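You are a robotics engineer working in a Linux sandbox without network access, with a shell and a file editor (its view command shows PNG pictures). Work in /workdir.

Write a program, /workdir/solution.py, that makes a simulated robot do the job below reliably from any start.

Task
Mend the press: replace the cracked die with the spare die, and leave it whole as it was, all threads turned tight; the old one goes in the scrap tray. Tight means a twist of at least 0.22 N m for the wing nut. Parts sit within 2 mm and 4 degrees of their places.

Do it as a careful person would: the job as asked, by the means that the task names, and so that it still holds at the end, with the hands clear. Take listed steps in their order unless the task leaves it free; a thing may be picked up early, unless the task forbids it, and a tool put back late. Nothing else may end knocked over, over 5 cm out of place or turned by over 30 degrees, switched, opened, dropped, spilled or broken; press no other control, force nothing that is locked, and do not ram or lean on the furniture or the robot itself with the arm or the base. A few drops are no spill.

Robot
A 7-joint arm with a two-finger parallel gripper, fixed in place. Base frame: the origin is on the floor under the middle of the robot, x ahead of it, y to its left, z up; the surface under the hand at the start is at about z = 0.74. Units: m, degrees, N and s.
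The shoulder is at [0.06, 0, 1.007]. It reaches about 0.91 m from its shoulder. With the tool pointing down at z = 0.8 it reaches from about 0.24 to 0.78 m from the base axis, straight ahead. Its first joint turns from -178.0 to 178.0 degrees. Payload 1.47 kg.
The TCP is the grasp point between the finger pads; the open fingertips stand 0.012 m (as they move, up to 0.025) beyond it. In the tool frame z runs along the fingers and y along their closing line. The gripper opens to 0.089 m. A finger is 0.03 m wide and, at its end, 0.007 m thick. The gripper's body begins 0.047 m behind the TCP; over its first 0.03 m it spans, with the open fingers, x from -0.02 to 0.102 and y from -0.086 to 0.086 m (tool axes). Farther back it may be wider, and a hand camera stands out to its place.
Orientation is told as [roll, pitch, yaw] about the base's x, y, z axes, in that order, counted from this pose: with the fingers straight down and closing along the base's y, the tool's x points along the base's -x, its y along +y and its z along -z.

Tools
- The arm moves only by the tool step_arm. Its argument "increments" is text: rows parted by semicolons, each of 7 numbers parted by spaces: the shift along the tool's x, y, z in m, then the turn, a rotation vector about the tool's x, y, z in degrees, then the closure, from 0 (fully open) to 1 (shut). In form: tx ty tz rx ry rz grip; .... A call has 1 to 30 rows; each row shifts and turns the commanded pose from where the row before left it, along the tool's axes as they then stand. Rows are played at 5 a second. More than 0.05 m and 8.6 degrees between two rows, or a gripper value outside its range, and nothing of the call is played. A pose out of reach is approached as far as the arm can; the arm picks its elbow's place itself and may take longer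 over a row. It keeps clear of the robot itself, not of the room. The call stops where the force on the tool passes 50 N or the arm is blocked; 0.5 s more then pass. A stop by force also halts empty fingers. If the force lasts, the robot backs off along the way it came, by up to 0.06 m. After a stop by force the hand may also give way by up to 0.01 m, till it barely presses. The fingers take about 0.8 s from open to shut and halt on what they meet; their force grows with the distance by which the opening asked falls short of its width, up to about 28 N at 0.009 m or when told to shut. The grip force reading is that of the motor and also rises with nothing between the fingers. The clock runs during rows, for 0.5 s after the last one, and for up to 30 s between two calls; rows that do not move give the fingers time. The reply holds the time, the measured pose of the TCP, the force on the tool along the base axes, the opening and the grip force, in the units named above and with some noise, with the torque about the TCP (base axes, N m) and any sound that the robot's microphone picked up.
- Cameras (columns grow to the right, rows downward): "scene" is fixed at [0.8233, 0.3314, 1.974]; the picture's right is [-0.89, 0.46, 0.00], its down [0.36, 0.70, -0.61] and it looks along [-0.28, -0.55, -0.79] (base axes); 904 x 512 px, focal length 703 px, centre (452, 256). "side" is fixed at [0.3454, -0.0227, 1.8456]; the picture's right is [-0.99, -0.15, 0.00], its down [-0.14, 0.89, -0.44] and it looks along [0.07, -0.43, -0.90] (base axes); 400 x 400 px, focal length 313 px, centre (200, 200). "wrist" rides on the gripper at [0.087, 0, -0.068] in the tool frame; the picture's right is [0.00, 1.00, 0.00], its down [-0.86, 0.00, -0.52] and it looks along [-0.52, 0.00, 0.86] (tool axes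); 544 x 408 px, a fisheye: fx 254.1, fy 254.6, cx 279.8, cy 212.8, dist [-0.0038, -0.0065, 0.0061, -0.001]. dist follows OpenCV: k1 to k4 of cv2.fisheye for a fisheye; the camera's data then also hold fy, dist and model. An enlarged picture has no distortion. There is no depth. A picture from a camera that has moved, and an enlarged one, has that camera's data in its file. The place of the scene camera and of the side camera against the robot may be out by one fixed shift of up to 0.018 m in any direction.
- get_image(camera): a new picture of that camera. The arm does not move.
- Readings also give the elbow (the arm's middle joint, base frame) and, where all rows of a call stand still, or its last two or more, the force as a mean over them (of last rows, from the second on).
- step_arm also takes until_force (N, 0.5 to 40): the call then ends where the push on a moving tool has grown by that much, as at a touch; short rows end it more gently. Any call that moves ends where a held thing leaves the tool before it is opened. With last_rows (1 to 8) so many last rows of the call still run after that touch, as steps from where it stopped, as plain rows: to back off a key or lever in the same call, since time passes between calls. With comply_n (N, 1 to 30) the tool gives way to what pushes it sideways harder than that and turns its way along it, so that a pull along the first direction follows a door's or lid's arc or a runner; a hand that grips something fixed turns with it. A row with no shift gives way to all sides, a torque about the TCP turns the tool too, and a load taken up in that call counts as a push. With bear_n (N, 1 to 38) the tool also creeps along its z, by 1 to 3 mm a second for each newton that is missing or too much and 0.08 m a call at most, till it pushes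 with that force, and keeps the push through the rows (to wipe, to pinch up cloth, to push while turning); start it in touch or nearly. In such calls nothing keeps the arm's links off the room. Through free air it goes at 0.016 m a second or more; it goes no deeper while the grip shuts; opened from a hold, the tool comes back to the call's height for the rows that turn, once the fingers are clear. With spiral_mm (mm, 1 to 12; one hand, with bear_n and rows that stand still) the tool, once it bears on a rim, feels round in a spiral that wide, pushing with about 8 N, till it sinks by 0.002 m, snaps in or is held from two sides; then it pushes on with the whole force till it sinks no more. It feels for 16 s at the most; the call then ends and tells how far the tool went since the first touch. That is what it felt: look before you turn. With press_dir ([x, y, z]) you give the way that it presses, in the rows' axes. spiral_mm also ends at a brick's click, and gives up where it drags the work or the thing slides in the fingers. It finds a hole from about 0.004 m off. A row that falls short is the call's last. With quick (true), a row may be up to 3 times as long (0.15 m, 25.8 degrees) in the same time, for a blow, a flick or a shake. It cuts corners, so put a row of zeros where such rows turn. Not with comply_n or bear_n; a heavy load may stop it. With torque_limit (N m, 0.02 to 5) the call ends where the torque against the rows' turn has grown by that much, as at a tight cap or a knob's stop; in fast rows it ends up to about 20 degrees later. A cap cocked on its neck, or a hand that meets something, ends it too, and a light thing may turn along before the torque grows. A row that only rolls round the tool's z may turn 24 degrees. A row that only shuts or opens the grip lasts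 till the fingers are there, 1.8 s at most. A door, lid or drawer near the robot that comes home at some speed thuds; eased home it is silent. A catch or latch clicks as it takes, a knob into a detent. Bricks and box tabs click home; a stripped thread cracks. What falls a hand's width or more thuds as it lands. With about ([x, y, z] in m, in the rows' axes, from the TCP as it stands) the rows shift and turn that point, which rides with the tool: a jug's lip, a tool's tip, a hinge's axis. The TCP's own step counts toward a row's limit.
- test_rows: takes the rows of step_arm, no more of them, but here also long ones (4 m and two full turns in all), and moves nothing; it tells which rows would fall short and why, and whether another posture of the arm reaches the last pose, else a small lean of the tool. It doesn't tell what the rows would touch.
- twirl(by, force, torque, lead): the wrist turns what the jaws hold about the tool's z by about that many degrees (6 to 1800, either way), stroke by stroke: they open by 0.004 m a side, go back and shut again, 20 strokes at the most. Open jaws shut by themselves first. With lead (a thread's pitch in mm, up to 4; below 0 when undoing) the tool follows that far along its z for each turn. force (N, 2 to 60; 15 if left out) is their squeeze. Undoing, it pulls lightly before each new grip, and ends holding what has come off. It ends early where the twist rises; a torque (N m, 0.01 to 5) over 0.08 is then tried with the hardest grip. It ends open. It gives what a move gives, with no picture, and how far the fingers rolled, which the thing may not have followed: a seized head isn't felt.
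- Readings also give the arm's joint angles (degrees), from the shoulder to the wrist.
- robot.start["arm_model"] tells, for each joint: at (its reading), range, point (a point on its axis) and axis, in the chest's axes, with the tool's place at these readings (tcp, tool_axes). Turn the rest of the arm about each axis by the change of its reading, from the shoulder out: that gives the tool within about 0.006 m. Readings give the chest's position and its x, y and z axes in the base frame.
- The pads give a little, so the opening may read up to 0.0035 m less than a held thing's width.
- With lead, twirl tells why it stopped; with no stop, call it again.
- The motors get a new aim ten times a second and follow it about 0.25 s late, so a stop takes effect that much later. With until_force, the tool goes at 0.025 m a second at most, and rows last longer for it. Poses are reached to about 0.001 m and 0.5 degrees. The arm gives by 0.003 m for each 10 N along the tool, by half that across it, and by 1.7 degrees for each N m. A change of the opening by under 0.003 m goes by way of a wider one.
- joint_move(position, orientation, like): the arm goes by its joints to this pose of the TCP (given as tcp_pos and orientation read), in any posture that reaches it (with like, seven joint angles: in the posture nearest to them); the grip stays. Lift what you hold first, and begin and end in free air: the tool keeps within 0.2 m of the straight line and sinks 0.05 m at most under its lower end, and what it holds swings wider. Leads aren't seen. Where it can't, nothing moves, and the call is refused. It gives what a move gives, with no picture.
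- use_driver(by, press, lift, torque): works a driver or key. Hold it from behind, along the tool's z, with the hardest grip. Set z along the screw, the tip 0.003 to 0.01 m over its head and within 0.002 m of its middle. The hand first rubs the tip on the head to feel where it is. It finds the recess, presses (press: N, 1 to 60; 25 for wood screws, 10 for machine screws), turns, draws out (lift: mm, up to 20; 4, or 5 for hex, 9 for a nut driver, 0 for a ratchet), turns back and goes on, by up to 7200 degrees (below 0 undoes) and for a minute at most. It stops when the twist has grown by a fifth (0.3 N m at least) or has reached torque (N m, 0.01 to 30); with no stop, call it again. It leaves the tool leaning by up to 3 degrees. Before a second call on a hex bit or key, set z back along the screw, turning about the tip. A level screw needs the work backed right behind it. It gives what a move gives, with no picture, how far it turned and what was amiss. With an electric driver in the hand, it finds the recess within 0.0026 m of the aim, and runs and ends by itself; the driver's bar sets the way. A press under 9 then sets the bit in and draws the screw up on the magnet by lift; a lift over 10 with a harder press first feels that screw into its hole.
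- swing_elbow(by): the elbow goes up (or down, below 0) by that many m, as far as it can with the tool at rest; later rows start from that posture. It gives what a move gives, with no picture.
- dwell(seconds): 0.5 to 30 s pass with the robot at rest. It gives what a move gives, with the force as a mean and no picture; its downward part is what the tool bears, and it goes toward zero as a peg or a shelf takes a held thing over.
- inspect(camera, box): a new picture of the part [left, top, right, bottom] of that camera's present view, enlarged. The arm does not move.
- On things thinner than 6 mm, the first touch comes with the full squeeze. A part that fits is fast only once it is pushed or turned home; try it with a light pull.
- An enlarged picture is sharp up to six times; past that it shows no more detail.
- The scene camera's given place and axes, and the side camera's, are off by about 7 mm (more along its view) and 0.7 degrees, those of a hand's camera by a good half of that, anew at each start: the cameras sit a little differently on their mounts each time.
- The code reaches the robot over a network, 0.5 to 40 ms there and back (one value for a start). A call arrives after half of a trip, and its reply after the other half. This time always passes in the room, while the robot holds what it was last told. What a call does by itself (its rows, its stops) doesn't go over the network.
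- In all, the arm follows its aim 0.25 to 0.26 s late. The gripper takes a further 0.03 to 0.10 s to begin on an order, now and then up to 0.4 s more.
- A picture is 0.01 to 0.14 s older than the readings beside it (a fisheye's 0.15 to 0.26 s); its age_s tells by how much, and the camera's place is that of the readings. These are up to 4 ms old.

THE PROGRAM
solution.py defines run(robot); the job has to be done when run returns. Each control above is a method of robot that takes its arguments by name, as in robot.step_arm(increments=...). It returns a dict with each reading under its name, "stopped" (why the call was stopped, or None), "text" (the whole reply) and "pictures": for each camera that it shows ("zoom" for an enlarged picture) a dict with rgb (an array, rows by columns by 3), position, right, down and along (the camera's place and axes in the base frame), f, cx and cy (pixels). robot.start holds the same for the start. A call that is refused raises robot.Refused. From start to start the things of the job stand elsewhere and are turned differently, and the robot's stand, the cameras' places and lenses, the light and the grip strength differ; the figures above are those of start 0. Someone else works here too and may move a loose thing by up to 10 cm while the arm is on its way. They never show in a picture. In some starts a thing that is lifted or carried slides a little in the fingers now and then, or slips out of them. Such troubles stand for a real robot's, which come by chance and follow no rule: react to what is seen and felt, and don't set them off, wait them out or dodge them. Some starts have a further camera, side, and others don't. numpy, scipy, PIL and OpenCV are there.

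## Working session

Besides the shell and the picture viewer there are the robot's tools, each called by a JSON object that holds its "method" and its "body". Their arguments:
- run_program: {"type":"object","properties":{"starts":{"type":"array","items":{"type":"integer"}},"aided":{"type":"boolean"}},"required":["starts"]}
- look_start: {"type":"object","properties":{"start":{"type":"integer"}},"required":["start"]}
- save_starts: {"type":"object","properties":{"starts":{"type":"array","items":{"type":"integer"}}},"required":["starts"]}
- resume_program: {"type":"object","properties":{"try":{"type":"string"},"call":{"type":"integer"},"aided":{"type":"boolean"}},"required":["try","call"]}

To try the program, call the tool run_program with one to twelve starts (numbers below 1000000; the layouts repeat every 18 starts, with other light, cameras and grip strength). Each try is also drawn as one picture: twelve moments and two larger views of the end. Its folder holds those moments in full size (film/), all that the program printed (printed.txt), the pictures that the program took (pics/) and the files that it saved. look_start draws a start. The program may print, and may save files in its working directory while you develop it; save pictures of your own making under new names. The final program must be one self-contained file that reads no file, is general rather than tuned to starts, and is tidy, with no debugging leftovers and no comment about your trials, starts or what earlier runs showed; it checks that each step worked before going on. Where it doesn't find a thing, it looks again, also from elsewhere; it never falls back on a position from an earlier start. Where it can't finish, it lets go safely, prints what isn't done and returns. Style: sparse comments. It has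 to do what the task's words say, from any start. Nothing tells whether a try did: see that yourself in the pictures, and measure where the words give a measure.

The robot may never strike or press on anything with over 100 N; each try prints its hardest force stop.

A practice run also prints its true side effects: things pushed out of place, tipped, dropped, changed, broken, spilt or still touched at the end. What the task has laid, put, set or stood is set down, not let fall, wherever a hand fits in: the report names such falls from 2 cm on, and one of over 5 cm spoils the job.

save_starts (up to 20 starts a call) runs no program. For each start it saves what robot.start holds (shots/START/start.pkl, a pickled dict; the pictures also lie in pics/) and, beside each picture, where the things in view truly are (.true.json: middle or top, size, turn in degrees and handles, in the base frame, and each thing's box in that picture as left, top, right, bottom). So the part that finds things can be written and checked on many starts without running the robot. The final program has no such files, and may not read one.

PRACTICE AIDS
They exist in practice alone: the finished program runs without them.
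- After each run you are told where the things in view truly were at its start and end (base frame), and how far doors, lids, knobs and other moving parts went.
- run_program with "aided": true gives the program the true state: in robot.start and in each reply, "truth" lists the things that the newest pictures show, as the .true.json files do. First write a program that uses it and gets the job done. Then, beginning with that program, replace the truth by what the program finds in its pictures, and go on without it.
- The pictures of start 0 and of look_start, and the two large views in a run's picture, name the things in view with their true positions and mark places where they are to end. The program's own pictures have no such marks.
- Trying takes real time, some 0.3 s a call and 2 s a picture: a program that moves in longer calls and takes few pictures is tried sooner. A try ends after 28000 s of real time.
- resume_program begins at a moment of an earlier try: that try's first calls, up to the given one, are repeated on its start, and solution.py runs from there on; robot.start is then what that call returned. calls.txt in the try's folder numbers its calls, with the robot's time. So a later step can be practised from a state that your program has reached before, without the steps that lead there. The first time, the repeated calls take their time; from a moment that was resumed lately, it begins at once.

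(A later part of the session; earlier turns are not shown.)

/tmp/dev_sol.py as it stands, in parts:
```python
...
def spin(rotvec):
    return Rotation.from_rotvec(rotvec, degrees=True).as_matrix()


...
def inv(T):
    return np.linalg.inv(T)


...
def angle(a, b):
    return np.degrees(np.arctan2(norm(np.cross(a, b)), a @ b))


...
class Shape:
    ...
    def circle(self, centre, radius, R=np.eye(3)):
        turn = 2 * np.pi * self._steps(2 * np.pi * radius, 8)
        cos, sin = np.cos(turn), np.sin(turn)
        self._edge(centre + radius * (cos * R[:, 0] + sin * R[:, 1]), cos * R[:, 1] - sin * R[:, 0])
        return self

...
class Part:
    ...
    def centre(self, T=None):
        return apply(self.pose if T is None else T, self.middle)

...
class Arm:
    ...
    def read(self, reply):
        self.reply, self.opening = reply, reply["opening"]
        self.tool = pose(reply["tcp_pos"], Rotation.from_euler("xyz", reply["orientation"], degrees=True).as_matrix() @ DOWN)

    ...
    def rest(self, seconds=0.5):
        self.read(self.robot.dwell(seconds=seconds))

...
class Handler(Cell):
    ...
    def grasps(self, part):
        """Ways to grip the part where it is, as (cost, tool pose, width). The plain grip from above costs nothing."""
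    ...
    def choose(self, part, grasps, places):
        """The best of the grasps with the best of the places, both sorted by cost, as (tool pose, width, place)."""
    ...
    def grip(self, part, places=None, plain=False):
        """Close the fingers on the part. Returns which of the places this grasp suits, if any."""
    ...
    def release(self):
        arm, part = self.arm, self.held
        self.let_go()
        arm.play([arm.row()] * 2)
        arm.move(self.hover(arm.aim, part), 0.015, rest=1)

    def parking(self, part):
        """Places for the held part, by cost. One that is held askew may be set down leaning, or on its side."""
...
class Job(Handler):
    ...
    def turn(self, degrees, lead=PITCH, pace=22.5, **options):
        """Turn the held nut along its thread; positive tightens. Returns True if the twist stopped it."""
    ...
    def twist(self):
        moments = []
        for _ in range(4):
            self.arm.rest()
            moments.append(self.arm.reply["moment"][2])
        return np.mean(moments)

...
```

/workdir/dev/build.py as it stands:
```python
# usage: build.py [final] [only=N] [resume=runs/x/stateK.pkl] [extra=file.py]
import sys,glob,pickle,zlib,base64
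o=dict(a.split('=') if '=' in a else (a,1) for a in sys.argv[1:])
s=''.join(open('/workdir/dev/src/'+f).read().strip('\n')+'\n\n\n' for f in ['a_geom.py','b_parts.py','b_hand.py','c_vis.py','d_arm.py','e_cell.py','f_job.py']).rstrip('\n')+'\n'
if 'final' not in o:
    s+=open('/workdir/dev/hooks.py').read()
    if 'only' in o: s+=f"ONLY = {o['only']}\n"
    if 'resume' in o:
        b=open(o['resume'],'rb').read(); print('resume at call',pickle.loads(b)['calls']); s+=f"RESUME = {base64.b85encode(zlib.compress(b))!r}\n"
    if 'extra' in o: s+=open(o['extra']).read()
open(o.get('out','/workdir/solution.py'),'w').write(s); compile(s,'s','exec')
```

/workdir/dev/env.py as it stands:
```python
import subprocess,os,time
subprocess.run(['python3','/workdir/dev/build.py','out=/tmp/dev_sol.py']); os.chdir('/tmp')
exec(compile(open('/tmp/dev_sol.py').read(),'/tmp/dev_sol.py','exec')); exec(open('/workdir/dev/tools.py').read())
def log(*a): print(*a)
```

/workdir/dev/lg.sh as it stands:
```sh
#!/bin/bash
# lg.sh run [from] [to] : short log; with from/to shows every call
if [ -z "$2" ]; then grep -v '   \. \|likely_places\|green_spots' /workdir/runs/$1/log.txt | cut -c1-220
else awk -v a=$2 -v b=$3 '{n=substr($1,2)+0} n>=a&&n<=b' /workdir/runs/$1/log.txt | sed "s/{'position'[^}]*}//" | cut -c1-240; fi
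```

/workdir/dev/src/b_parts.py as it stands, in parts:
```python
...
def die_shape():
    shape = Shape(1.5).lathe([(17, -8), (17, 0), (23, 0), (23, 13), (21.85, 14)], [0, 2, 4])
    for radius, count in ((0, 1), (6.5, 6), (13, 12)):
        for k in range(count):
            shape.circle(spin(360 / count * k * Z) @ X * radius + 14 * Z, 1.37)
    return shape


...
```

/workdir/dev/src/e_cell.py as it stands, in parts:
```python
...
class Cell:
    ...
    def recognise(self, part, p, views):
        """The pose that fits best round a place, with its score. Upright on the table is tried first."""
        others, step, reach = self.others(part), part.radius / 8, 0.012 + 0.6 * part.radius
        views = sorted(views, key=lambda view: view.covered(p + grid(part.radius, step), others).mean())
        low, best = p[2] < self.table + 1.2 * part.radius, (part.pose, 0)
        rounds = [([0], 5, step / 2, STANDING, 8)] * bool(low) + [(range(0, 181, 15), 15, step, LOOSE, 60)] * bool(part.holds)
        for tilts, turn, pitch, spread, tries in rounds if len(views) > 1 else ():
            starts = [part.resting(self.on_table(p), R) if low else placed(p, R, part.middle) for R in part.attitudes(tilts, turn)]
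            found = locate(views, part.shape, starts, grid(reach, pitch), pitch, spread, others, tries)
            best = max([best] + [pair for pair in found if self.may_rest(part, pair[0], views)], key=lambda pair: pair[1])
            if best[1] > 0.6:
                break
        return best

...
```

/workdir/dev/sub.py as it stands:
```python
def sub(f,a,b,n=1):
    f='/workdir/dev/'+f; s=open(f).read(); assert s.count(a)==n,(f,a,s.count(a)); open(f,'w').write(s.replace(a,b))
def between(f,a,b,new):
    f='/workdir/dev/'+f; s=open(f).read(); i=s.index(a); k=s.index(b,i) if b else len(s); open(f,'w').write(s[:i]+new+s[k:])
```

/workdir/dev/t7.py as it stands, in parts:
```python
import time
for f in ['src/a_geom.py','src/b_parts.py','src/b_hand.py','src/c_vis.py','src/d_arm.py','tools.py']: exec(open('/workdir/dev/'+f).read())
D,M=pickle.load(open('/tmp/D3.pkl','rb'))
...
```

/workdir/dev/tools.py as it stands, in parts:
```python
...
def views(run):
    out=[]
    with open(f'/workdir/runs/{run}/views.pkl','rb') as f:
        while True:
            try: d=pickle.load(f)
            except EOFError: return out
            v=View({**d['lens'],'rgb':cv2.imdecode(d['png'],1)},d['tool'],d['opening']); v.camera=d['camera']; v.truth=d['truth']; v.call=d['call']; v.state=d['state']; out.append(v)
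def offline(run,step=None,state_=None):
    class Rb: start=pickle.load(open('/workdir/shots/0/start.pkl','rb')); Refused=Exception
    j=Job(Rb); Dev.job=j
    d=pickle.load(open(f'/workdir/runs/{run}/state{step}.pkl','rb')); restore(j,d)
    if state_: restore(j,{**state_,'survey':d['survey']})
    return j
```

View /tmp/m.png

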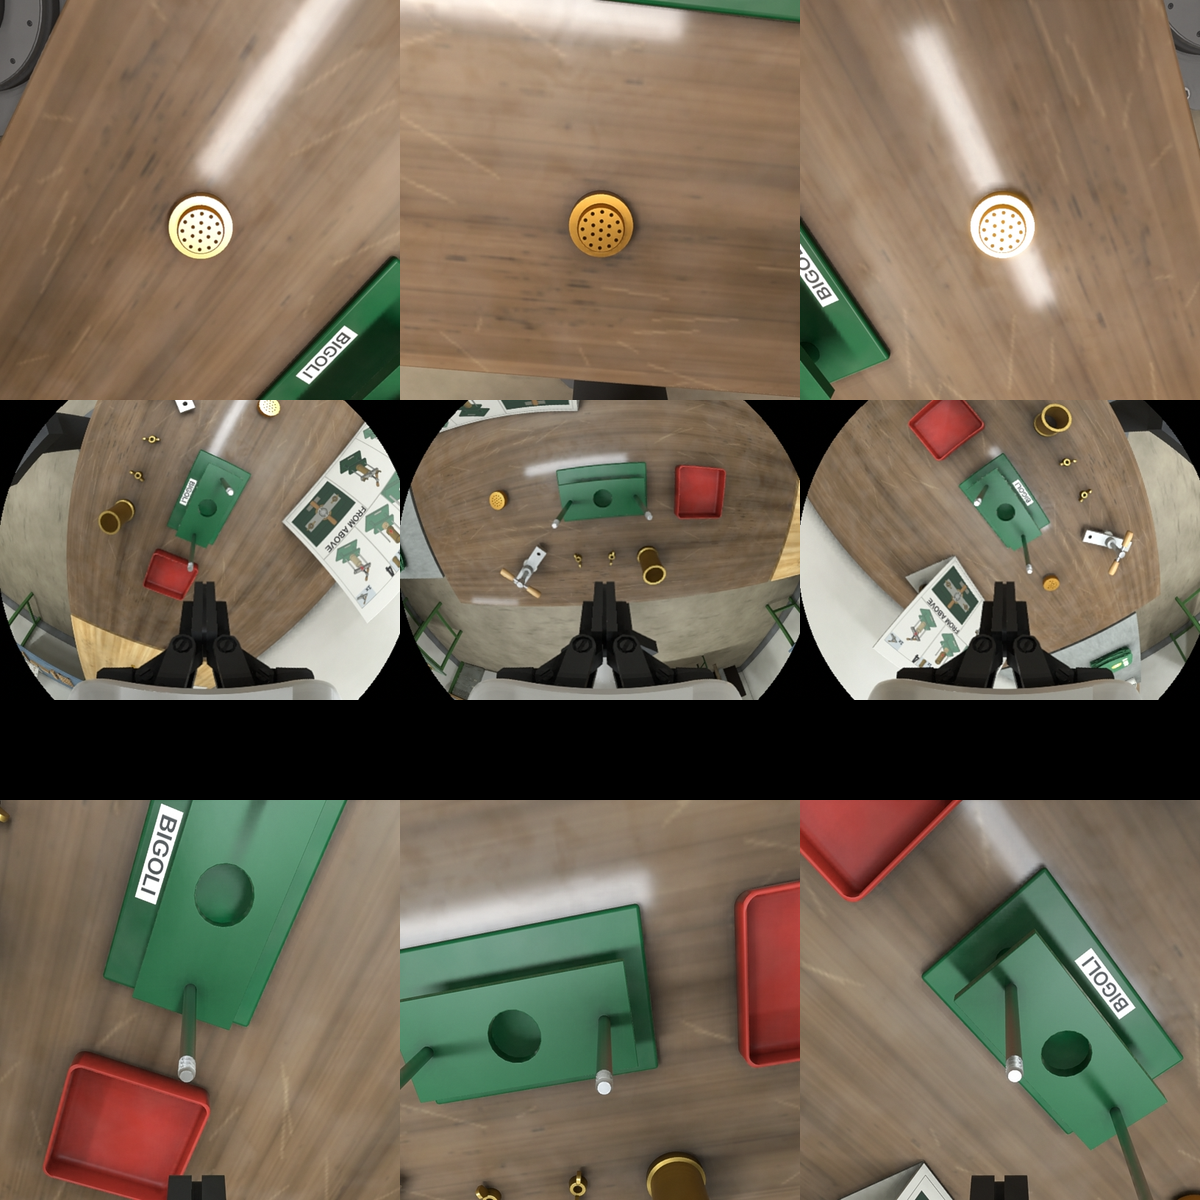

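```bash
cd /workdir/runs; for r in 025_start*; do echo "$r: $(grep -h 'TROUBLE' $r/log.txt | sed 's/; the commanded pose is now the measured one//; s/stopped in row [0-9]*: //' | cut -c1-120 | head -5 | tr '\n' '|')"; grep -h '\] find ' $r/log.txt | grep -v 'tray' | tail -n +2 | cut -c1-140 | head -3; done; ls -d 02[2-4]* | tr '\n' ' '; cat 023_start*/printed.txt | head -30 | cut -c1-200
```

```text
025_start100: [187 334] TROUBLE clear_away the held thing left the tool < clear_away set_down carry travel move play|
[209 368] find first wing nut [ 415.49 -313.    750.85] yaw 150.5 tilt 0.0 | err [-0.51  0.   -0.15] yaw -0.5 truetilt 0 (3.3s) [0.69 0.69 0
025_start101: 
025_start102: 
025_start103: [329 537] TROUBLE put_on the first wing nut is not where it should be < put_on grip confirm lose|
[350 571] find first wing nut [ 453.81 -217.46  750.75] yaw 114.5 tilt 0.0 | err [-0.19  0.54 -0.25] yaw 0.5 truetilt 0 (3.3s) [0.66 0.66 0.
025_start104: [409 665] TROUBLE put_on the held thing left the tool < put_on insert carry travel jump|
[430 696] find second wing nut [ 315.94 -336.27  750.55] yaw 118.6 tilt 0.0 | err [-1.06 -0.27 -0.45] yaw 0.6 truetilt 0 (18.2s) [0.62 0.62 
025_start105: 
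025_start106: [349 543] TROUBLE put_on the first wing nut is not where it should be < put_on grip take_hold lose|
[371 577] find first wing nut [ 300.03 -391.87  750.95] yaw 66.3 tilt 0.0 | err [ 1.03 -0.87 -0.05] yaw 0.3 truetilt 0 (18.7s) [0.69 0.61 0.
025_start107: [330 534] TROUBLE put_on the first wing nut is not where it should be < put_on grip confirm lose|
[351 567] find first wing nut [ 404.85 -361.12  750.85] yaw 101.0 tilt 0.0 | err [-0.15 -0.12 -0.15] yaw -0.0 truetilt 0 (3.2s) [0.71 0.71 0
025_start108: 
025_start109: [305 510] TROUBLE put_on the bridge is not where it should be < put_on grip confirm lose|
[326 547] find bridge [ 590.26 -358.83  788.52] yaw 59.5 tilt 0.0 | err [-0.74  0.17  0.52] yaw 0.5 truetilt 0 (6.3s) [0.75 0.75 0.75 0.75 0
025_start110: [111 191] TROUBLE clear_away the part has slipped < clear_away set_down carry travel move play check_hold|[113 193] TROUBLE recover the held thing left the tool < recover feel play|
[125 208] find second wing nut [ 433.92 -379.98  931.47] yaw -154.1 tilt 38.9 | err [-0.08  0.02 -0.53] yaw -0.1 truetilt 39 (14.9s) [0.73 0
025_start111: [109 193] TROUBLE clear_away the held thing left the tool < clear_away lift feel play|[139 252] TROUBLE clear_away the second wing nut is not where it should be < clear_away grip lose|[160 303] TROUBLE clear_away the second wing nut is not where it should be < clear_away grip lose|[190 385] TROUBLE clear_away the second wing nut is not where it should be < clear_away grip lose|[211 436] TROUBLE clear_away the second wing nut is not where it should be < clear_away grip lose|
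[139 252] find second wing nut [ 498.59 -388.13  729.6 ] yaw -125.7 tilt 84.8 | err [-208.41    1.87  -18.4 ] yaw 43.3 truetilt 124 (32.7s) 
[160 303] find second wing nut [ 502.26 -387.08  727.01] yaw -120.0 tilt 85.2 | err [-204.74    2.92  -20.99] yaw 49.0 truetilt 124 (18.3s) 
[190 385] find second wing nut [ 496.33 -390.67  733.57] yaw -128.3 tilt 82.2 | err [-210.67   -0.67  -14.43] yaw 40.7 truetilt 124 (35.3s) 
022_start18 022_start25 022_start32 022_start41 023_start100 023_start101 023_start102 023_start103 023_start104 023_start105 023_start106 023_start107 023_start108 023_start109 023_start110 023_start111 024_start108 FAILED step 9 Trouble('the held thing left the tool; the commanded pose is now the measured one') 316 484.5
FAILED step 0 Refused('-0.0011 is not a number from 0 to 1') 2 3.1
FAILED step 2 Trouble('the held thing left the tool; the commanded pose is now the measured one') 175 285.6
FAILED step 9 Trouble('stopped in row 6: the held thing left the tool; the commanded pose is now the measured one') 310 482.4
FAILED step 1 Trouble('stopped in row 9: the held thing left the tool; the commanded pose is now the measured one') 98 157.9
FAILED step 9 Trouble('the arm fell short of its aim') 345 510.3
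FAILED step 0 Refused('-0.0011 is not a number from 0 to 1') 2 3.5
FAILED step 0 Refused('-0.0022 is not a number from 0 to 1') 2 3.6
FAILED step 9 Trouble('stopped in row 8: the held thing left the tool; the commanded pose is now the measured one') 309 468.9
FAILED step 0 Refused('-0.0011 is not a number from 0 to 1') 2 2.8
FAILED step 3 Trouble('the bridge did not meet the ground where it should') 202 319.4
FAILED step 4 Trouble('the barrel did not meet the ground where it should') 220 345.5
```

```bash
cd /workdir/dev; cat > /tmp/e.py <<'E'
exec(open('sub.py').read())
sub('src/b_parts.py','''        for k in range(count):
            shape.circle(spin(360 / count * k * Z) @ X * radius + 14 * Z, 1.37)''','''        for k, face in product(range(count), (-8, 14)):
            shape.circle(spin(360 / count * k * Z) @ X * radius + face * Z, 1.37)''')
sub('src/e_cell.py','            if best[1] > 0.6:\n                break','            if best[1] > 0.7:\n                break')
E
python3 /tmp/e.py; cat > /tmp/a.py <<'E'
exec(open('/workdir/dev/env.py').read())
V=views('027_start131')
vs=[v for v in V if v.call in (216,219,222)]
j=offline('027_start131',5,vs[0].state)
t=[t for t in vs[-1].truth if t['name']=='spare die'][0]; print(t)
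T,s=j.recognise(j.spare,np.array(t['centre'])+0.004,vs); print(s,angle(T[:3,2],Z),j.spare.centre(T))
j.spare.pose=T; j.missing.pop(j.spare,None)
r=j.choose(j.spare,j.grasps(j.spare),[(0,T)])
j.held=j.spare; j.in_hand=inv(r[0])@T; j.width=r[1]
r2=j.choose(j.spare,[(0,r[0],r[1])],j.parking(j.spare)); print(r2 and angle(r2[2][:3,2],Z))
E
python3 /tmp/a.py
cat > x_after.py <<'E'
def after(job):
    arm = job.arm
    arm.rest(30)
    for nut in job.nuts:
        if nut not in job.mounted: continue
        idle = job.twist(); job.grip(nut, plain=True); out = []
        for _ in range(4):
            job.turn(3, pace=8); out.append(round(arm.reply['moment'][2] - idle, 2))
        job.turn(-9, pace=8)
        job.release(); log('FORWARD', nut.name, out); print('fwd', *out)
E

```

```text
{'name': 'spare die', 'centre': [0.357, -0.252, 0.751], 'size': [0.046, 0.046, 0.022], 'yaw': -163.0, 'tilt': 180, 'foot_top_z': [0.74, 0.762]}
recognise spare die [ 361. -248.  755.] 0.85 tilt 180 (9.5s) [0.63 0.63 0.43 0.43 0.43 0.44 0.46 0.44]
0.8522825363988639 179.73084002152694 [ 0.36 -0.25  0.75]
choose spare die (47, 'lean', 20, 'w', 0.046, 'tcp', array([ -3.28,  -1.89, -15.07]), array([ 357.11, -251.48,  752.9 ]), 77, 180) (0.3s) []
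choose spare die (47, 'lean', 20, 'w', 0.046, 'tcp', array([ -3.28,  -1.89, -15.07]), array([ 352.07, -302.47,  770.35]), 150, 90) (0.5s) []
90.0
```

```bash
cd /workdir/dev; python3 build.py extra=x_after.py
```

```text
(no output)
```

{"method": "run_program", "body": {"starts": [138,139,140,141,142,143,144,145,146,147,148,149], "aided": true}}

```text
start 138: the program ran to its end; ended at 1234 s after 762 calls; force stops 0; side effects: none; picture: runs/028_start138/film.png
truly, at the start (base frame, m): spare die middle [0.626, -0.361, 0.751], turned -174.0 degrees; brass barrel middle [0.403, -0.41, 0.862], turned -135.0 degrees; press bridge middle [0.403, -0.41, 0.936], turned -135.0 degrees; wing nut middle [0.445, -0.368, 0.929], turned -135.0 degrees; wing nut middle [0.361, -0.453, 0.929], turned -135.0 degrees; scrap tray top [0.244, -0.562, 0.744], turned -135.0 degrees
truly, at the end (base frame, m): spare die middle [0.402, -0.409, 0.815], turned 104.0 degrees; brass barrel middle [0.402, -0.409, 0.862], turned -137.0 degrees; press bridge middle [0.402, -0.41, 0.936], turned -135.0 degrees; wing nut middle [0.445, -0.367, 0.929], turned -1.0 degrees; wing nut middle [0.359, -0.452, 0.929], turned 179.0 degrees; cracked die middle [0.244, -0.562, 0.755], turned -120.0 degrees; scrap tray top [0.244, -0.562, 0.744], turned -135.0 degrees; press stand middle [0.402, -0.409, 0.836], turned -135.0 degrees; scrap tray middle [0.244, -0.562, 0.755], turned -135.0 degrees
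fwd 0.52 0.69 0.72 0.73
fwd 0.64 0.66 0.74 0.8
end [] 1 762 1233.9

start 139: the program ran to its end; ended at 1083 s after 684 calls; force stops 0; side effects: none; picture: runs/028_start139/film.png
truly, at the start (base frame, m): spare die middle [0.582, -0.272, 0.751], turned -110.0 degrees; brass barrel middle [0.438, -0.375, 0.862], turned -135.0 degrees; press bridge middle [0.438, -0.375, 0.936], turned -135.0 degrees; wing nut middle [0.481, -0.332, 0.929], turned -135.0 degrees; wing nut middle [0.396, -0.417, 0.929], turned -135.0 degrees; scrap tray top [0.279, -0.527, 0.744], turned -135.0 degrees; press stand middle [0.438, -0.375, 0.836], turned -135.0 degrees
truly, at the end (base frame, m): spare die middle [0.438, -0.374, 0.815], turned -75.0 degrees; brass barrel middle [0.438, -0.374, 0.862], turned -134.0 degrees; press bridge middle [0.438, -0.374, 0.936], turned -135.0 degrees; wing nut middle [0.48, -0.332, 0.929], turned 178.0 degrees; wing nut middle [0.395, -0.416, 0.929], turned 177.0 degrees; cracked die middle [0.279, -0.527, 0.755], turned 120.0 degrees; scrap tray top [0.279, -0.527, 0.744], turned -135.0 degrees; press stand middle [0.438, -0.374, 0.836], turned -135.0 degrees; scrap tray middle [0.279, -0.527, 0.755], turned -135.0 degrees
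fwd 0.54 0.68 0.72 0.79
fwd 0.7 0.67 0.78 0.82
end [] 0 684 1082.8

start 140: the program ran to its end; ended at 1163 s after 605 calls; force stops 0; side effects: none; picture: runs/028_start140/film.png
truly, at the start (base frame, m): spare die middle [0.517, -0.319, 0.751], turned 18.0 degrees; brass barrel middle [0.438, -0.446, 0.862], turned -135.0 degrees; press bridge middle [0.438, -0.446, 0.936], turned -135.0 degrees; wing nut middle [0.481, -0.403, 0.929], turned -135.0 degrees; wing nut middle [0.396, -0.488, 0.929], turned -135.0 degrees; scrap tray top [0.279, -0.598, 0.744], turned -135.0 degrees
truly, at the end (base frame, m): spare die middle [0.438, -0.445, 0.815], turned -18.0 degrees; brass barrel middle [0.438, -0.445, 0.862], turned -135.0 degrees; press bridge middle [0.438, -0.445, 0.936], turned -135.0 degrees; wing nut middle [0.598, -0.521, 0.751], turned -163.0 degrees; wing nut middle [0.395, -0.487, 0.929], turned -108.0 degrees; cracked die middle [0.28, -0.598, 0.755], turned -120.0 degrees; scrap tray top [0.279, -0.598, 0.744], turned -135.0 degrees; press stand middle [0.438, -0.445, 0.836], turned -135.0 degrees; scrap tray middle [0.279, -0.598, 0.755], turned -135.0 degrees
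fwd 0.06 0.05 0.07 0.04
end ['the second wing nut is not on the press', 'the first wing nut is not tight'] 7 605 1162.9

start 141: the program ran to its end; ended at 990 s after 640 calls; force stops 0; side effects: none; picture: runs/028_start141/film.png
truly, at the start (base frame, m): spare die middle [0.165, -0.377, 0.751], turned -139.0 degrees; brass barrel middle [0.368, -0.516, 0.862], turned -135.0 degrees; press bridge middle [0.368, -0.516, 0.936], turned -135.0 degrees; wing nut middle [0.41, -0.474, 0.929], turned -135.0 degrees; wing nut middle [0.325, -0.559, 0.929], turned -135.0 degrees; scrap tray top [0.208, -0.668, 0.744], turned -135.0 degrees
truly, at the end (base frame, m): spare die middle [0.366, -0.516, 0.815], turned 164.0 degrees; brass barrel middle [0.366, -0.516, 0.862], turned -135.0 degrees; press bridge middle [0.367, -0.515, 0.936], turned -135.0 degrees; wing nut middle [0.409, -0.473, 0.929], turned 179.0 degrees; wing nut middle [0.324, -0.557, 0.929], turned 178.0 degrees; cracked die middle [0.209, -0.668, 0.755], turned -120.0 degrees; scrap tray top [0.208, -0.668, 0.744], turned -135.0 degrees; press stand middle [0.366, -0.515, 0.836], turned -135.0 degrees; leaflet middle [0.699, -0.552, 0.873], turned -145.0 degrees; scrap tray middle [0.208, -0.668, 0.755], turned -135.0 degrees
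fwd 0.64 0.7 0.76 0.7
fwd 0.64 0.69 0.74 0.8
end [] 0 640 990.4

start 142: the program ran to its end; ended at 983 s after 643 calls; force stops 0; side effects: none; picture: runs/028_start142/film.png
truly, at the start (base frame, m): spare die middle [0.438, -0.119, 0.751], turned 55.0 degrees; brass barrel middle [0.438, -0.375, 0.862], turned -135.0 degrees; press bridge middle [0.438, -0.375, 0.936], turned -135.0 degrees; wing nut middle [0.481, -0.332, 0.929], turned -135.0 degrees; wing nut middle [0.396, -0.417, 0.929], turned -135.0 degrees; scrap tray top [0.279, -0.527, 0.744], turned -135.0 degrees; scrap tray middle [0.279, -0.527, 0.755], turned -135.0 degrees; press stand middle [0.438, -0.375, 0.836], turned -135.0 degrees
truly, at the end (base frame, m): spare die middle [0.438, -0.374, 0.815], turned 106.0 degrees; brass barrel middle [0.438, -0.374, 0.862], turned -133.0 degrees; press bridge middle [0.438, -0.373, 0.936], turned -135.0 degrees; wing nut middle [0.48, -0.331, 0.929], turned 178.0 degrees; wing nut middle [0.395, -0.416, 0.929], turned -177.0 degrees; cracked die middle [0.279, -0.527, 0.755], turned 120.0 degrees; scrap tray top [0.279, -0.527, 0.744], turned -135.0 degrees; press stand middle [0.437, -0.373, 0.836], turned -135.0 degrees; scrap tray middle [0.279, -0.527, 0.755], turned -135.0 degrees
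fwd 0.54 0.55 0.67 0.73
fwd 0.63 0.72 0.67 0.71
end [] 0 643 982.9

start 143: the program ran to its end; ended at 1032 s after 694 calls; force stops 0; side effects: none; picture: runs/028_start143/film.png
truly, at the start (base frame, m): spare die middle [0.282, -0.371, 0.751], turned 62.0 degrees; brass barrel middle [0.332, -0.552, 0.862], turned -135.0 degrees; press bridge middle [0.332, -0.552, 0.936], turned -135.0 degrees; wing nut middle [0.375, -0.509, 0.929], turned -135.0 degrees; wing nut middle [0.29, -0.594, 0.929], turned -135.0 degrees; scrap tray top [0.173, -0.704, 0.744], turned -135.0 degrees; press stand middle [0.332, -0.552, 0.836], turned -135.0 degrees; scrap tray middle [0.173, -0.704, 0.755], turned -135.0 degrees
truly, at the end (base frame, m): spare die middle [0.331, -0.551, 0.815], turned 45.0 degrees; brass barrel middle [0.331, -0.551, 0.862], turned -136.0 degrees; press bridge middle [0.331, -0.551, 0.936], turned -135.0 degrees; wing nut middle [0.373, -0.508, 0.929], turned 177.0 degrees; wing nut middle [0.289, -0.593, 0.929], turned -176.0 degrees; cracked die middle [0.174, -0.705, 0.755], turned -120.0 degrees; scrap tray top [0.173, -0.704, 0.744], turned -135.0 degrees; press stand middle [0.331, -0.55, 0.836], turned -135.0 degrees; leaflet middle [0.673, -0.686, 0.873], turned -134.0 degrees
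fwd 0.5 0.57 0.66 0.62
fwd 0.54 0.68 0.74 0.76
end [] 0 694 1031.5

start 144: the program ran to its end; ended at 1048 s after 704 calls; force stops 0; side effects: none; picture: runs/028_start144/film.png
truly, at the start (base frame, m): spare die middle [0.519, -0.54, 0.751], turned -83.0 degrees; brass barrel middle [0.332, -0.481, 0.862], turned -135.0 degrees; press bridge middle [0.332, -0.481, 0.936], turned -135.0 degrees; wing nut middle [0.375, -0.438, 0.929], turned -135.0 degrees; wing nut middle [0.29, -0.523, 0.929], turned -135.0 degrees; scrap tray top [0.173, -0.633, 0.744], turned -135.0 degrees; press stand middle [0.332, -0.481, 0.836], turned -135.0 degrees; scrap tray middle [0.173, -0.633, 0.755], turned -135.0 degrees
truly, at the end (base frame, m): spare die middle [0.331, -0.48, 0.815], turned -135.0 degrees; brass barrel middle [0.332, -0.48, 0.862], turned -137.0 degrees; press bridge middle [0.331, -0.48, 0.936], turned -135.0 degrees; wing nut middle [0.373, -0.437, 0.929], turned 179.0 degrees; wing nut middle [0.288, -0.522, 0.929], turned -176.0 degrees; cracked die middle [0.174, -0.633, 0.755], turned -120.0 degrees; scrap tray top [0.173, -0.633, 0.744], turned -135.0 degrees; press stand middle [0.331, -0.48, 0.836], turned -135.0 degrees; scrap tray middle [0.173, -0.633, 0.755], turned -135.0 degrees
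fwd 0.48 0.65 0.53 0.68
fwd 0.56 0.65 0.7 0.75
end [] 0 704 1048.1

start 145: the program ran to its end; ended at 1446 s after 893 calls; force stops 0; side effects: none; picture: runs/028_start145/film.png
truly, at the start (base frame, m): spare die middle [0.618, -0.457, 0.751], turned 43.0 degrees; brass barrel middle [0.438, -0.516, 0.862], turned -135.0 degrees; press bridge middle [0.438, -0.516, 0.936], turned -135.0 degrees; wing nut middle [0.481, -0.474, 0.929], turned -135.0 degrees; wing nut middle [0.396, -0.559, 0.929], turned -135.0 degrees; scrap tray top [0.279, -0.668, 0.744], turned -135.0 degrees
truly, at the end (base frame, m): spare die middle [0.438, -0.516, 0.815], turned -15.0 degrees; brass barrel middle [0.439, -0.516, 0.862], turned -132.0 degrees; press bridge middle [0.438, -0.516, 0.936], turned -135.0 degrees; wing nut middle [0.481, -0.474, 0.929], turned 176.0 degrees; wing nut middle [0.396, -0.558, 0.929], turned 180.0 degrees; cracked die middle [0.28, -0.67, 0.755], turned -120.0 degrees; scrap tray top [0.279, -0.668, 0.744], turned -135.0 degrees; press stand middle [0.438, -0.516, 0.836], turned -135.0 degrees; scrap tray middle [0.279, -0.668, 0.755], turned -135.0 degrees
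fwd 0.54 0.66 0.75 0.75
fwd 0.6 0.74 0.74 0.74
end [] 7 893 1445.7

start 146: the program ran to its end; ended at 1080 s after 686 calls; force stops 0; side effects: none; picture: runs/028_start146/film.png
truly, at the start (base frame, m): spare die middle [0.487, -0.262, 0.751], turned 121.0 degrees; brass barrel middle [0.403, -0.41, 0.862], turned -135.0 degrees; press bridge middle [0.403, -0.41, 0.936], turned -135.0 degrees; wing nut middle [0.445, -0.368, 0.929], turned -135.0 degrees; wing nut middle [0.361, -0.453, 0.929], turned -135.0 degrees; cracked die middle [0.403, -0.41, 0.815], turned -135.0 degrees; scrap tray top [0.244, -0.562, 0.744], turned -135.0 degrees; press stand middle [0.403, -0.41, 0.836], turned -135.0 degrees
truly, at the end (base frame, m): spare die middle [0.402, -0.41, 0.815], turned 105.0 degrees; brass barrel middle [0.402, -0.41, 0.862], turned -133.0 degrees; press bridge middle [0.402, -0.41, 0.936], turned -135.0 degrees; wing nut middle [0.445, -0.368, 0.929], turned -5.0 degrees; wing nut middle [0.36, -0.452, 0.929], turned -177.0 degrees; cracked die middle [0.244, -0.562, 0.755], turned -119.0 degrees; scrap tray top [0.244, -0.562, 0.744], turned -135.0 degrees; press stand middle [0.402, -0.41, 0.836], turned -135.0 degrees; leaflet middle [0.747, -0.437, 0.873], turned -154.0 degrees; scrap tray middle [0.244, -0.562, 0.755], turned -135.0 degrees
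fwd 0.54 0.57 0.72 0.7
fwd 0.68 0.73 0.7 0.74
end [] 2 686 1079.8

start 147: the program ran to its end; ended at 1015 s after 657 calls; force stops 0; side effects: none; picture: runs/028_start147/film.png
truly, at the start (base frame, m): spare die middle [0.467, -0.307, 0.751], turned 22.0 degrees; brass barrel middle [0.474, -0.481, 0.862], turned -135.0 degrees; press bridge middle [0.474, -0.481, 0.936], turned -135.0 degrees; wing nut middle [0.516, -0.439, 0.929], turned -135.0 degrees; wing nut middle [0.431, -0.523, 0.929], turned -135.0 degrees; scrap tray top [0.315, -0.633, 0.744], turned -135.0 degrees
truly, at the end (base frame, m): spare die middle [0.473, -0.481, 0.815], turned -16.0 degrees; brass barrel middle [0.473, -0.481, 0.862], turned -136.0 degrees; press bridge middle [0.473, -0.48, 0.936], turned -135.0 degrees; wing nut middle [0.515, -0.438, 0.929], turned -5.0 degrees; wing nut middle [0.431, -0.523, 0.929], turned -175.0 degrees; cracked die middle [0.313, -0.634, 0.755], turned -120.0 degrees; scrap tray top [0.315, -0.633, 0.744], turned -135.0 degrees; press stand middle [0.473, -0.48, 0.836], turned -135.0 degrees
fwd 0.49 0.52 0.59 0.68
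fwd 0.66 0.68 0.76 0.74
end [] 0 657 1014.6

start 148: the program ran to its end; ended at 1271 s after 801 calls; force stops 0; side effects: none; picture: runs/028_start148/film.png
truly, at the start (base frame, m): spare die middle [0.51, -0.311, 0.751], turned -116.0 degrees; brass barrel middle [0.368, -0.446, 0.862], turned -135.0 degrees; press bridge middle [0.368, -0.446, 0.936], turned -135.0 degrees; wing nut middle [0.41, -0.403, 0.929], turned -135.0 degrees; wing nut middle [0.325, -0.488, 0.929], turned -135.0 degrees; scrap tray top [0.208, -0.598, 0.744], turned -135.0 degrees; press stand middle [0.368, -0.446, 0.836], turned -135.0 degrees
truly, at the end (base frame, m): spare die middle [0.366, -0.444, 0.815], turned 165.0 degrees; brass barrel middle [0.366, -0.445, 0.862], turned -135.0 degrees; press bridge middle [0.367, -0.444, 0.936], turned -135.0 degrees; wing nut middle [0.409, -0.402, 0.929], turned 174.0 degrees; wing nut middle [0.324, -0.487, 0.929], turned -174.0 degrees; cracked die middle [0.207, -0.6, 0.755], turned -120.0 degrees; scrap tray top [0.208, -0.598, 0.744], turned -135.0 degrees; press stand middle [0.367, -0.444, 0.836], turned -135.0 degrees; leaflet middle [0.752, -0.459, 0.873], turned -147.0 degrees
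fwd 0.6 0.57 0.67 0.73
fwd 0.67 0.77 0.69 0.8
end [] 3 801 1270.7

start 149: the program ran to its end; ended at 1032 s after 669 calls; force stops 0; side effects: none; picture: runs/028_start149/film.png
truly, at the start (base frame, m): spare die middle [0.692, -0.288, 0.751], turned 108.0 degrees; brass barrel middle [0.474, -0.41, 0.862], turned -135.0 degrees; press bridge middle [0.474, -0.41, 0.936], turned -135.0 degrees; wing nut middle [0.516, -0.368, 0.929], turned -135.0 degrees; wing nut middle [0.431, -0.453, 0.929], turned -135.0 degrees; scrap tray top [0.315, -0.562, 0.744], turned -135.0 degrees; scrap tray middle [0.315, -0.562, 0.755], turned -135.0 degrees; press stand middle [0.474, -0.41, 0.836], turned -135.0 degrees
truly, at the end (base frame, m): spare die middle [0.472, -0.409, 0.815], turned 105.0 degrees; brass barrel middle [0.472, -0.409, 0.862], turned -136.0 degrees; press bridge middle [0.473, -0.409, 0.936], turned -135.0 degrees; wing nut middle [0.515, -0.366, 0.929], turned 1.0 degrees; wing nut middle [0.43, -0.451, 0.929], turned -175.0 degrees; cracked die middle [0.315, -0.562, 0.755], turned 120.0 degrees; scrap tray top [0.315, -0.562, 0.744], turned -135.0 degrees; press stand middle [0.472, -0.409, 0.836], turned -135.0 degrees
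fwd 0.58 0.49 0.61 0.65
fwd 0.5 0.66 0.68 0.72
end [] 0 669 1031.7
```

```bash
cd /workdir/runs; for r in 028_start{138,145,146,148}; do echo == $r; grep -h 'TROUBLE\|\] find \|REFUSED' $r/log.txt | tail -n +3| sed "s/; the commanded pose is now the measured one//; s/{'position'[^}]*}//" | cut -c1-175; done; echo == 140;  ../dev/lg.sh 028_start140 | awk '/TROUBLE/{f=1} f' | grep -v 'settle\|twist' | cut -c1-190 | head -50
```

```text
== 028_start138
[265 438] TROUBLE put_on the spare die is not where it should be < put_on grip confirm lose
[366 667] find spare die [ 652.81 -305.71  750.9 ] yaw 7.1 tilt 0.0 | err [-0.19  0.29 -0.1 ] yaw 0.1 truetilt 0 (76.0s) [0.16 0.15 0.16 0.17 0.17 0.15 0.13 0.14]
== 028_start145
[139 254] TROUBLE clear_away the part has slipped < clear_away set_down carry travel move play check_hold
[141 256] TROUBLE find the held thing left the tool < find recognise close_views view_from travel jump
[152 268] find second wing nut [ 475.5  -487.46  933.36] yaw -119.9 tilt 50.4 | err [ 0.5  -0.46 -0.64] yaw 0.1 truetilt 50 (15.9s) [0.48 0.43 0.43 0.49 0.33 0.51 0.37 0.34]
[161 296] TROUBLE clear_away the second wing nut is not where it should be < clear_away grip take_hold lose
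[174 314] find second wing nut [ 476.54 -488.1   933.62] yaw -117.2 tilt 49.1 | err [ 0.54 -0.1  -0.38] yaw -0.2 truetilt 49 (16.2s) [0.37 0.35 0.46 0.34 0.4  0.38 0.4  0.39]
[183 342] TROUBLE clear_away the second wing nut is not where it should be < clear_away grip take_hold lose
[196 360] find second wing nut [ 474.17 -488.42  932.73] yaw -105.9 tilt 46.5 | err [ 1.17 -0.42 -0.27] yaw 0.1 truetilt 46 (18.5s) [0.53 0.4  0.43 0.46 0.34 0.46 0.48 0.44]
[205 390] TROUBLE clear_away the second wing nut is not where it should be < clear_away grip take_hold lose
[218 408] find second wing nut [ 472.04 -487.98  932.55] yaw -113.4 tilt 43.7 | err [ 1.04  0.02 -0.45] yaw 0.6 truetilt 43 (18.6s) [0.45 0.41 0.43 0.44 0.61 0.61 0.43 0.39]
[382 708] TROUBLE put_on stopped in row 3: the held thing left the tool < put_on insert carry travel move play
[404 743] find spare die [ 618.18 -456.29  751.  ] yaw -16.4 tilt 0.0 | err [ 0.18 -0.29  0.  ] yaw 0.6 truetilt 0 (4.6s) [0.93 0.93 0.81 0.81 0.93 0.93 0.57 0.56]
[615 1069] TROUBLE put_on the second wing nut does not go in < put_on insert
== 028_start146
[117 203] TROUBLE clear_away the part has slipped < clear_away set_down feel play check_hold
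[119 205] TROUBLE recover stopped in row 1: the held thing left the tool < recover feel play
[141 240] find second wing nut [ 280.69 -300.18  750.55] yaw 120.2 tilt 0.0 | err [-0.31 -0.18 -0.45] yaw 0.2 truetilt 0 (21.4s) [0.58 0.44 0.44 0.45 0.58 0.58 0.44 0.45]
== 028_start148
[121 217] TROUBLE clear_away stopped in row 8: the held thing left the tool < clear_away set_down feel play
[143 251] find second wing nut [ 247.01 -335.2   750.75] yaw 120.5 tilt 0.0 | err [ 0.01 -0.2  -0.25] yaw -0.5 truetilt 0 (20.4s) [0.66 0.66 0.47 0.47 0.45 0.66 0.48 0.44]
[334 573] TROUBLE put_on stopped in row 9: the held thing left the tool < put_on lift feel play
[356 609] find bridge [ 127.67 -387.04  788.42] yaw 0.0 tilt 0.0 | err [-0.33 -0.04  0.42] yaw 0.0 truetilt 0 (6.1s) [0.83 0.83 0.83 0.83 0.28 0.25 0.24 0.22]
[398 669] TROUBLE put_on the held thing left the tool < put_on insert carry travel jump
[419 703] find first wing nut [ 237.67 -302.18  750.75] yaw 163.1 tilt 0.0 | err [-0.33 -0.18 -0.25] yaw 0.1 truetilt 0 (20.4s) [0.59 0.6  0.61 0.56 0.61 0.56 0.57 0.52]
== 140
[111 194] TROUBLE clear_away the held thing left the tool; the commanded pose is now the measured one < clear_away set_down carry travel jump
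[112 195]       SLID second wing nut [-109.33   35.55   99.98] [0.396, -0.488, 0.929] 0
[113 198] ===== 4 find second wing nut
[122 208] recognise second wing nut [ 480.71 -402.71  934.05] 0.34 tilt 64 (16.3s) [0.5  0.31 0.36 0.39 0.37 0.34 0.32 0.33]
[140 255] recognise second wing nut [ 594.33 -516.77  752.  ] 0.68 tilt 0 (18.0s) [0.71 0.71 0.72 0.71 0.47 0.72 0.71 0.45]
[141 255] find second wing nut [ 598.79 -520.27  750.85] yaw -162.8 tilt 0.0 | err [ 0.79  0.73 -0.15] yaw 0.2 truetilt 0 (36.0s) [0.5  0.31 0.36 0.39 0.37 0.34 0.32 0.33]
[141 255] ===== 5 clear_away first wing nut
[141 255] choose first wing nut (-135, 'lean', 0, 'w', 0.004, 'tcp', array([-0. ,  0. , 38.9]), array([ 395.88, -487.59,  918.  ]), 45, 0) (0.0s) []
[145 277] sight first wing nut True [ 395.52 -488.12  928.85] yaw 45.2 tilt 0.0 | err [-0.48 -0.12 -0.15] yaw 0.2 truetilt 0 (0.1s) [0.77]
[187 358] comes_up False (179.4,) 6.21 (0.0s) []
[193 369] comes_up False (180.8,) 6.84 (0.0s) []
[199 380] comes_up False (179.2,) 7.46 (0.0s) []
[204 390] comes_up True (179.9,) 8.09 (0.0s) []
[205 392] choose first wing nut (34, 'lean', 0, 'w', 0.004, 'tcp', array([-0.  ,  0.38, 38.44]), array([ 318.3 , -335.15,  740.  ]), 120, 0) (0.3s) []
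[207 396]       SLID first wing nut [-0.25  0.24  2.31] [0.318, -0.335, 1.024] 0
[209 399] sight_held first wing nut True [ 317.47 -335.39  800.37] yaw 120.0 tilt 1.2 | err [ 0.47 -0.39  1.37] yaw -0.0 truetilt 0 inhand [ 0.52  0.17 38.67] [  0.87   0.02 -57.29] (0.1s) [
[215 407] sight first wing nut True [ 318.22 -334.54  750.85] yaw 120.1 tilt 0.0 | err [ 0.22  0.46 -0.15] yaw 0.1 truetilt 0 (0.1s) [0.73]
[215 407] ===== 6 clear_away bridge
[215 407] choose bridge (-45, 'lean', 0, 'w', 0.018000000000000002, 'tcp', array([-0.  ,  0.  , 85.45]), array([ 438.3 , -445.15,  906.  ]), 45, 0) (0.0s) []
[220 413] sight bridge True [ 437.94 -445.19  936.52] yaw 45.2 tilt 0.0 | err [-0.06 -0.19  0.52] yaw 0.2 truetilt 0 (0.1s) [0.73]
[223 417] take_hold bridge 0.0181 (0.0s) []
[224 420] choose bridge (-45, 'lean', 0, 'w', 0.018000000000000002, 'tcp', array([-0.08,  0.17, 85.2 ]), array([ 378.3 , -225.15,  758.  ]), 60, 0) (1.3s) []
[228 426] sight_held bridge True [ 379.38 -224.8   838.13] yaw 59.8 tilt 0.4 | err [0.38 0.2  0.13] yaw -0.2 truetilt 0 inhand [ 0.02  0.34 85.2 ] [ -0.1  -0.3 -57.3] (0.2s) [0.78 0.79]
[234 434] sight bridge True [ 378.02 -224.02  788.52] yaw 59.8 tilt 0.0 | err [ 0.02 -0.02  0.52] yaw -0.2 truetilt 0 (0.1s) [0.75]
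[234 434] ===== 7 clear_away barrel
[234 434] choose barrel (-82, 'lean', 0, 'w', 0.051000000000000004, 'tcp', array([-0.  ,  0.  , 88.41]), array([ 438.3 , -445.15,  818.  ]), 45, 0) (1.1s) []
[239 442] sight barrel True [ 437.37 -445.26  861.99] yaw 46.3 tilt 0.0 | err [-0.63 -0.26 -0.01] yaw -178.7 truetilt 0 (0.1s) [0.84]
[243 448] take_hold barrel 0.0497 (0.0s) []
[244 450] choose barrel (-81, 'lean', 0, 'w', 0.051000000000000004, 'tcp', array([-0.08, -0.11, 88.81]), array([ 248.3 , -395.15,  740.  ]), 60, 0) (0.6s) []
[248 456] sight_held barrel True [ 248.97 -394.55  833.7 ] yaw 60.1 tilt 0.3 | err [-0.03  0.45 -0.3 ] yaw -178.9 truetilt 0 inhand [-0.87  0.04 88.8 ] [  0.1  -0.  -57.3] (0.2s) [0.82 0.85]
[254 464] sight barrel True [ 248.69 -394.91  784.  ] yaw 58.9 tilt 0.0 | err [-0.31  0.09 -0.  ] yaw 179.9 truetilt 0 (0.1s) [0.88]
[254 464] ===== 8 clear_away cracked die
[254 464] choose cracked die (-97, 'lean', 0, 'w', 0.046, 'tcp', array([-0.  ,  0.  , 26.39]), array([ 438.3 , -445.15,  812.  ]), 45, 0) (1.4s) []
[259 472] sight cracked die True [ 437.54 -444.61  815.  ] yaw 45.1 tilt 0.0 | err [-0.46  0.39  0.  ] yaw 0.1 truetilt 0 (0.1s) [0.84]
[262 477] take_hold cracked die 0.0458 (0.0s) []
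[263 478] choose cracked die (-97, 'lean', 0, 'w', 0.046, 'tcp', array([-0.08, -0.02, 26.9 ]), array([ 279.13, -597.  ,  752.  ]), 60, 0) (0.3s) []
[267 485] sight scrap tray True [ 279.5  -598.21  754.5 ] yaw -44.5 tilt 0.0 | err [ 0.5  -0.21 -0.5 ] yaw 0.5 truetilt 0 (0.4s) [0.62 0.62 0.39 0.4  0.32 0.32]
[269 487] sight_held cracked die True [ 279.56 -598.6   805.91] yaw 60.4 tilt 0.2 | err [ 0.56  0.4  -0.09] yaw 0.4 truetilt 0 inhand [ 0.03  0.05 26.89] [ -0.09  -0.1  -57.3 ] (0.2s) [0.85 
[275 495] sight cracked die True [ 279.45 -598.42  755.  ] yaw 60.4 tilt 0.0 | err [-0.55 -0.42  0.  ] yaw 0.4 truetilt 0 (0.1s) [0.86]
[275 495] ===== 9 put_on spare die
[275 495] choose spare die (40, 'lean', 0, 'w', 0.046, 'tcp', array([ 0.  , -0.  , 26.39]), array([ 438.3 , -445.15,  812.  ]), -15, 0) (4.6s) []
[280 509] sight spare die True [ 517.05 -318.63  751.  ] yaw 18.0 tilt 0.0 | err [ 0.05  0.37 -0.  ] yaw 0.0 truetilt 0 (0.1s) [0.77]
[283 513] take_hold spare die 0.0456 (0.0s) []
[288 522] sight_held spare die True [ 437.83 -444.7   842.7 ] yaw -14.9 tilt 0.2 | err [ 0.83  0.3  -0.3 ] yaw 3.1 truetilt 0 inhand [ 0.55  0.   26.6 ] [ -0.2  -0.1 -57.3] (0.1s) [0.64 0.69
[288 522] sight press True [ 438.22 -445.26  835.5 ] yaw 45.0 tilt 0.0 | err [ 0.22 -0.26 -0.5 ] yaw 0.0 truetilt 0 (0.1s) [0.75]
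[297 533] sight spare die True [ 437.59 -445.71  815.  ] yaw -18.2 tilt 0.0 | err [-0.41  0.29  0.  ] yaw -0.2 truetilt 0 (0.1s) [0.88]
[297 533] ===== 10 put_on barrel
[297 533] choose barrel (-76, 'lean', 0, 'w', 0.051000000000000004, 'tcp', array([ 0.  ,  0.  , 88.41]), array([ 438.22, -445.26,  818.  ]), 45, 0) (1.9s) []
[302 541] sight barrel True [ 248.73 -394.75  784.01] yaw 60.0 tilt 0.0 | err [-0.27  0.25  0.01] yaw -179.0 truetilt 0 (0.1s) [0.87]
[305 546] take_hold barrel 0.0485 (0.0s) []
```

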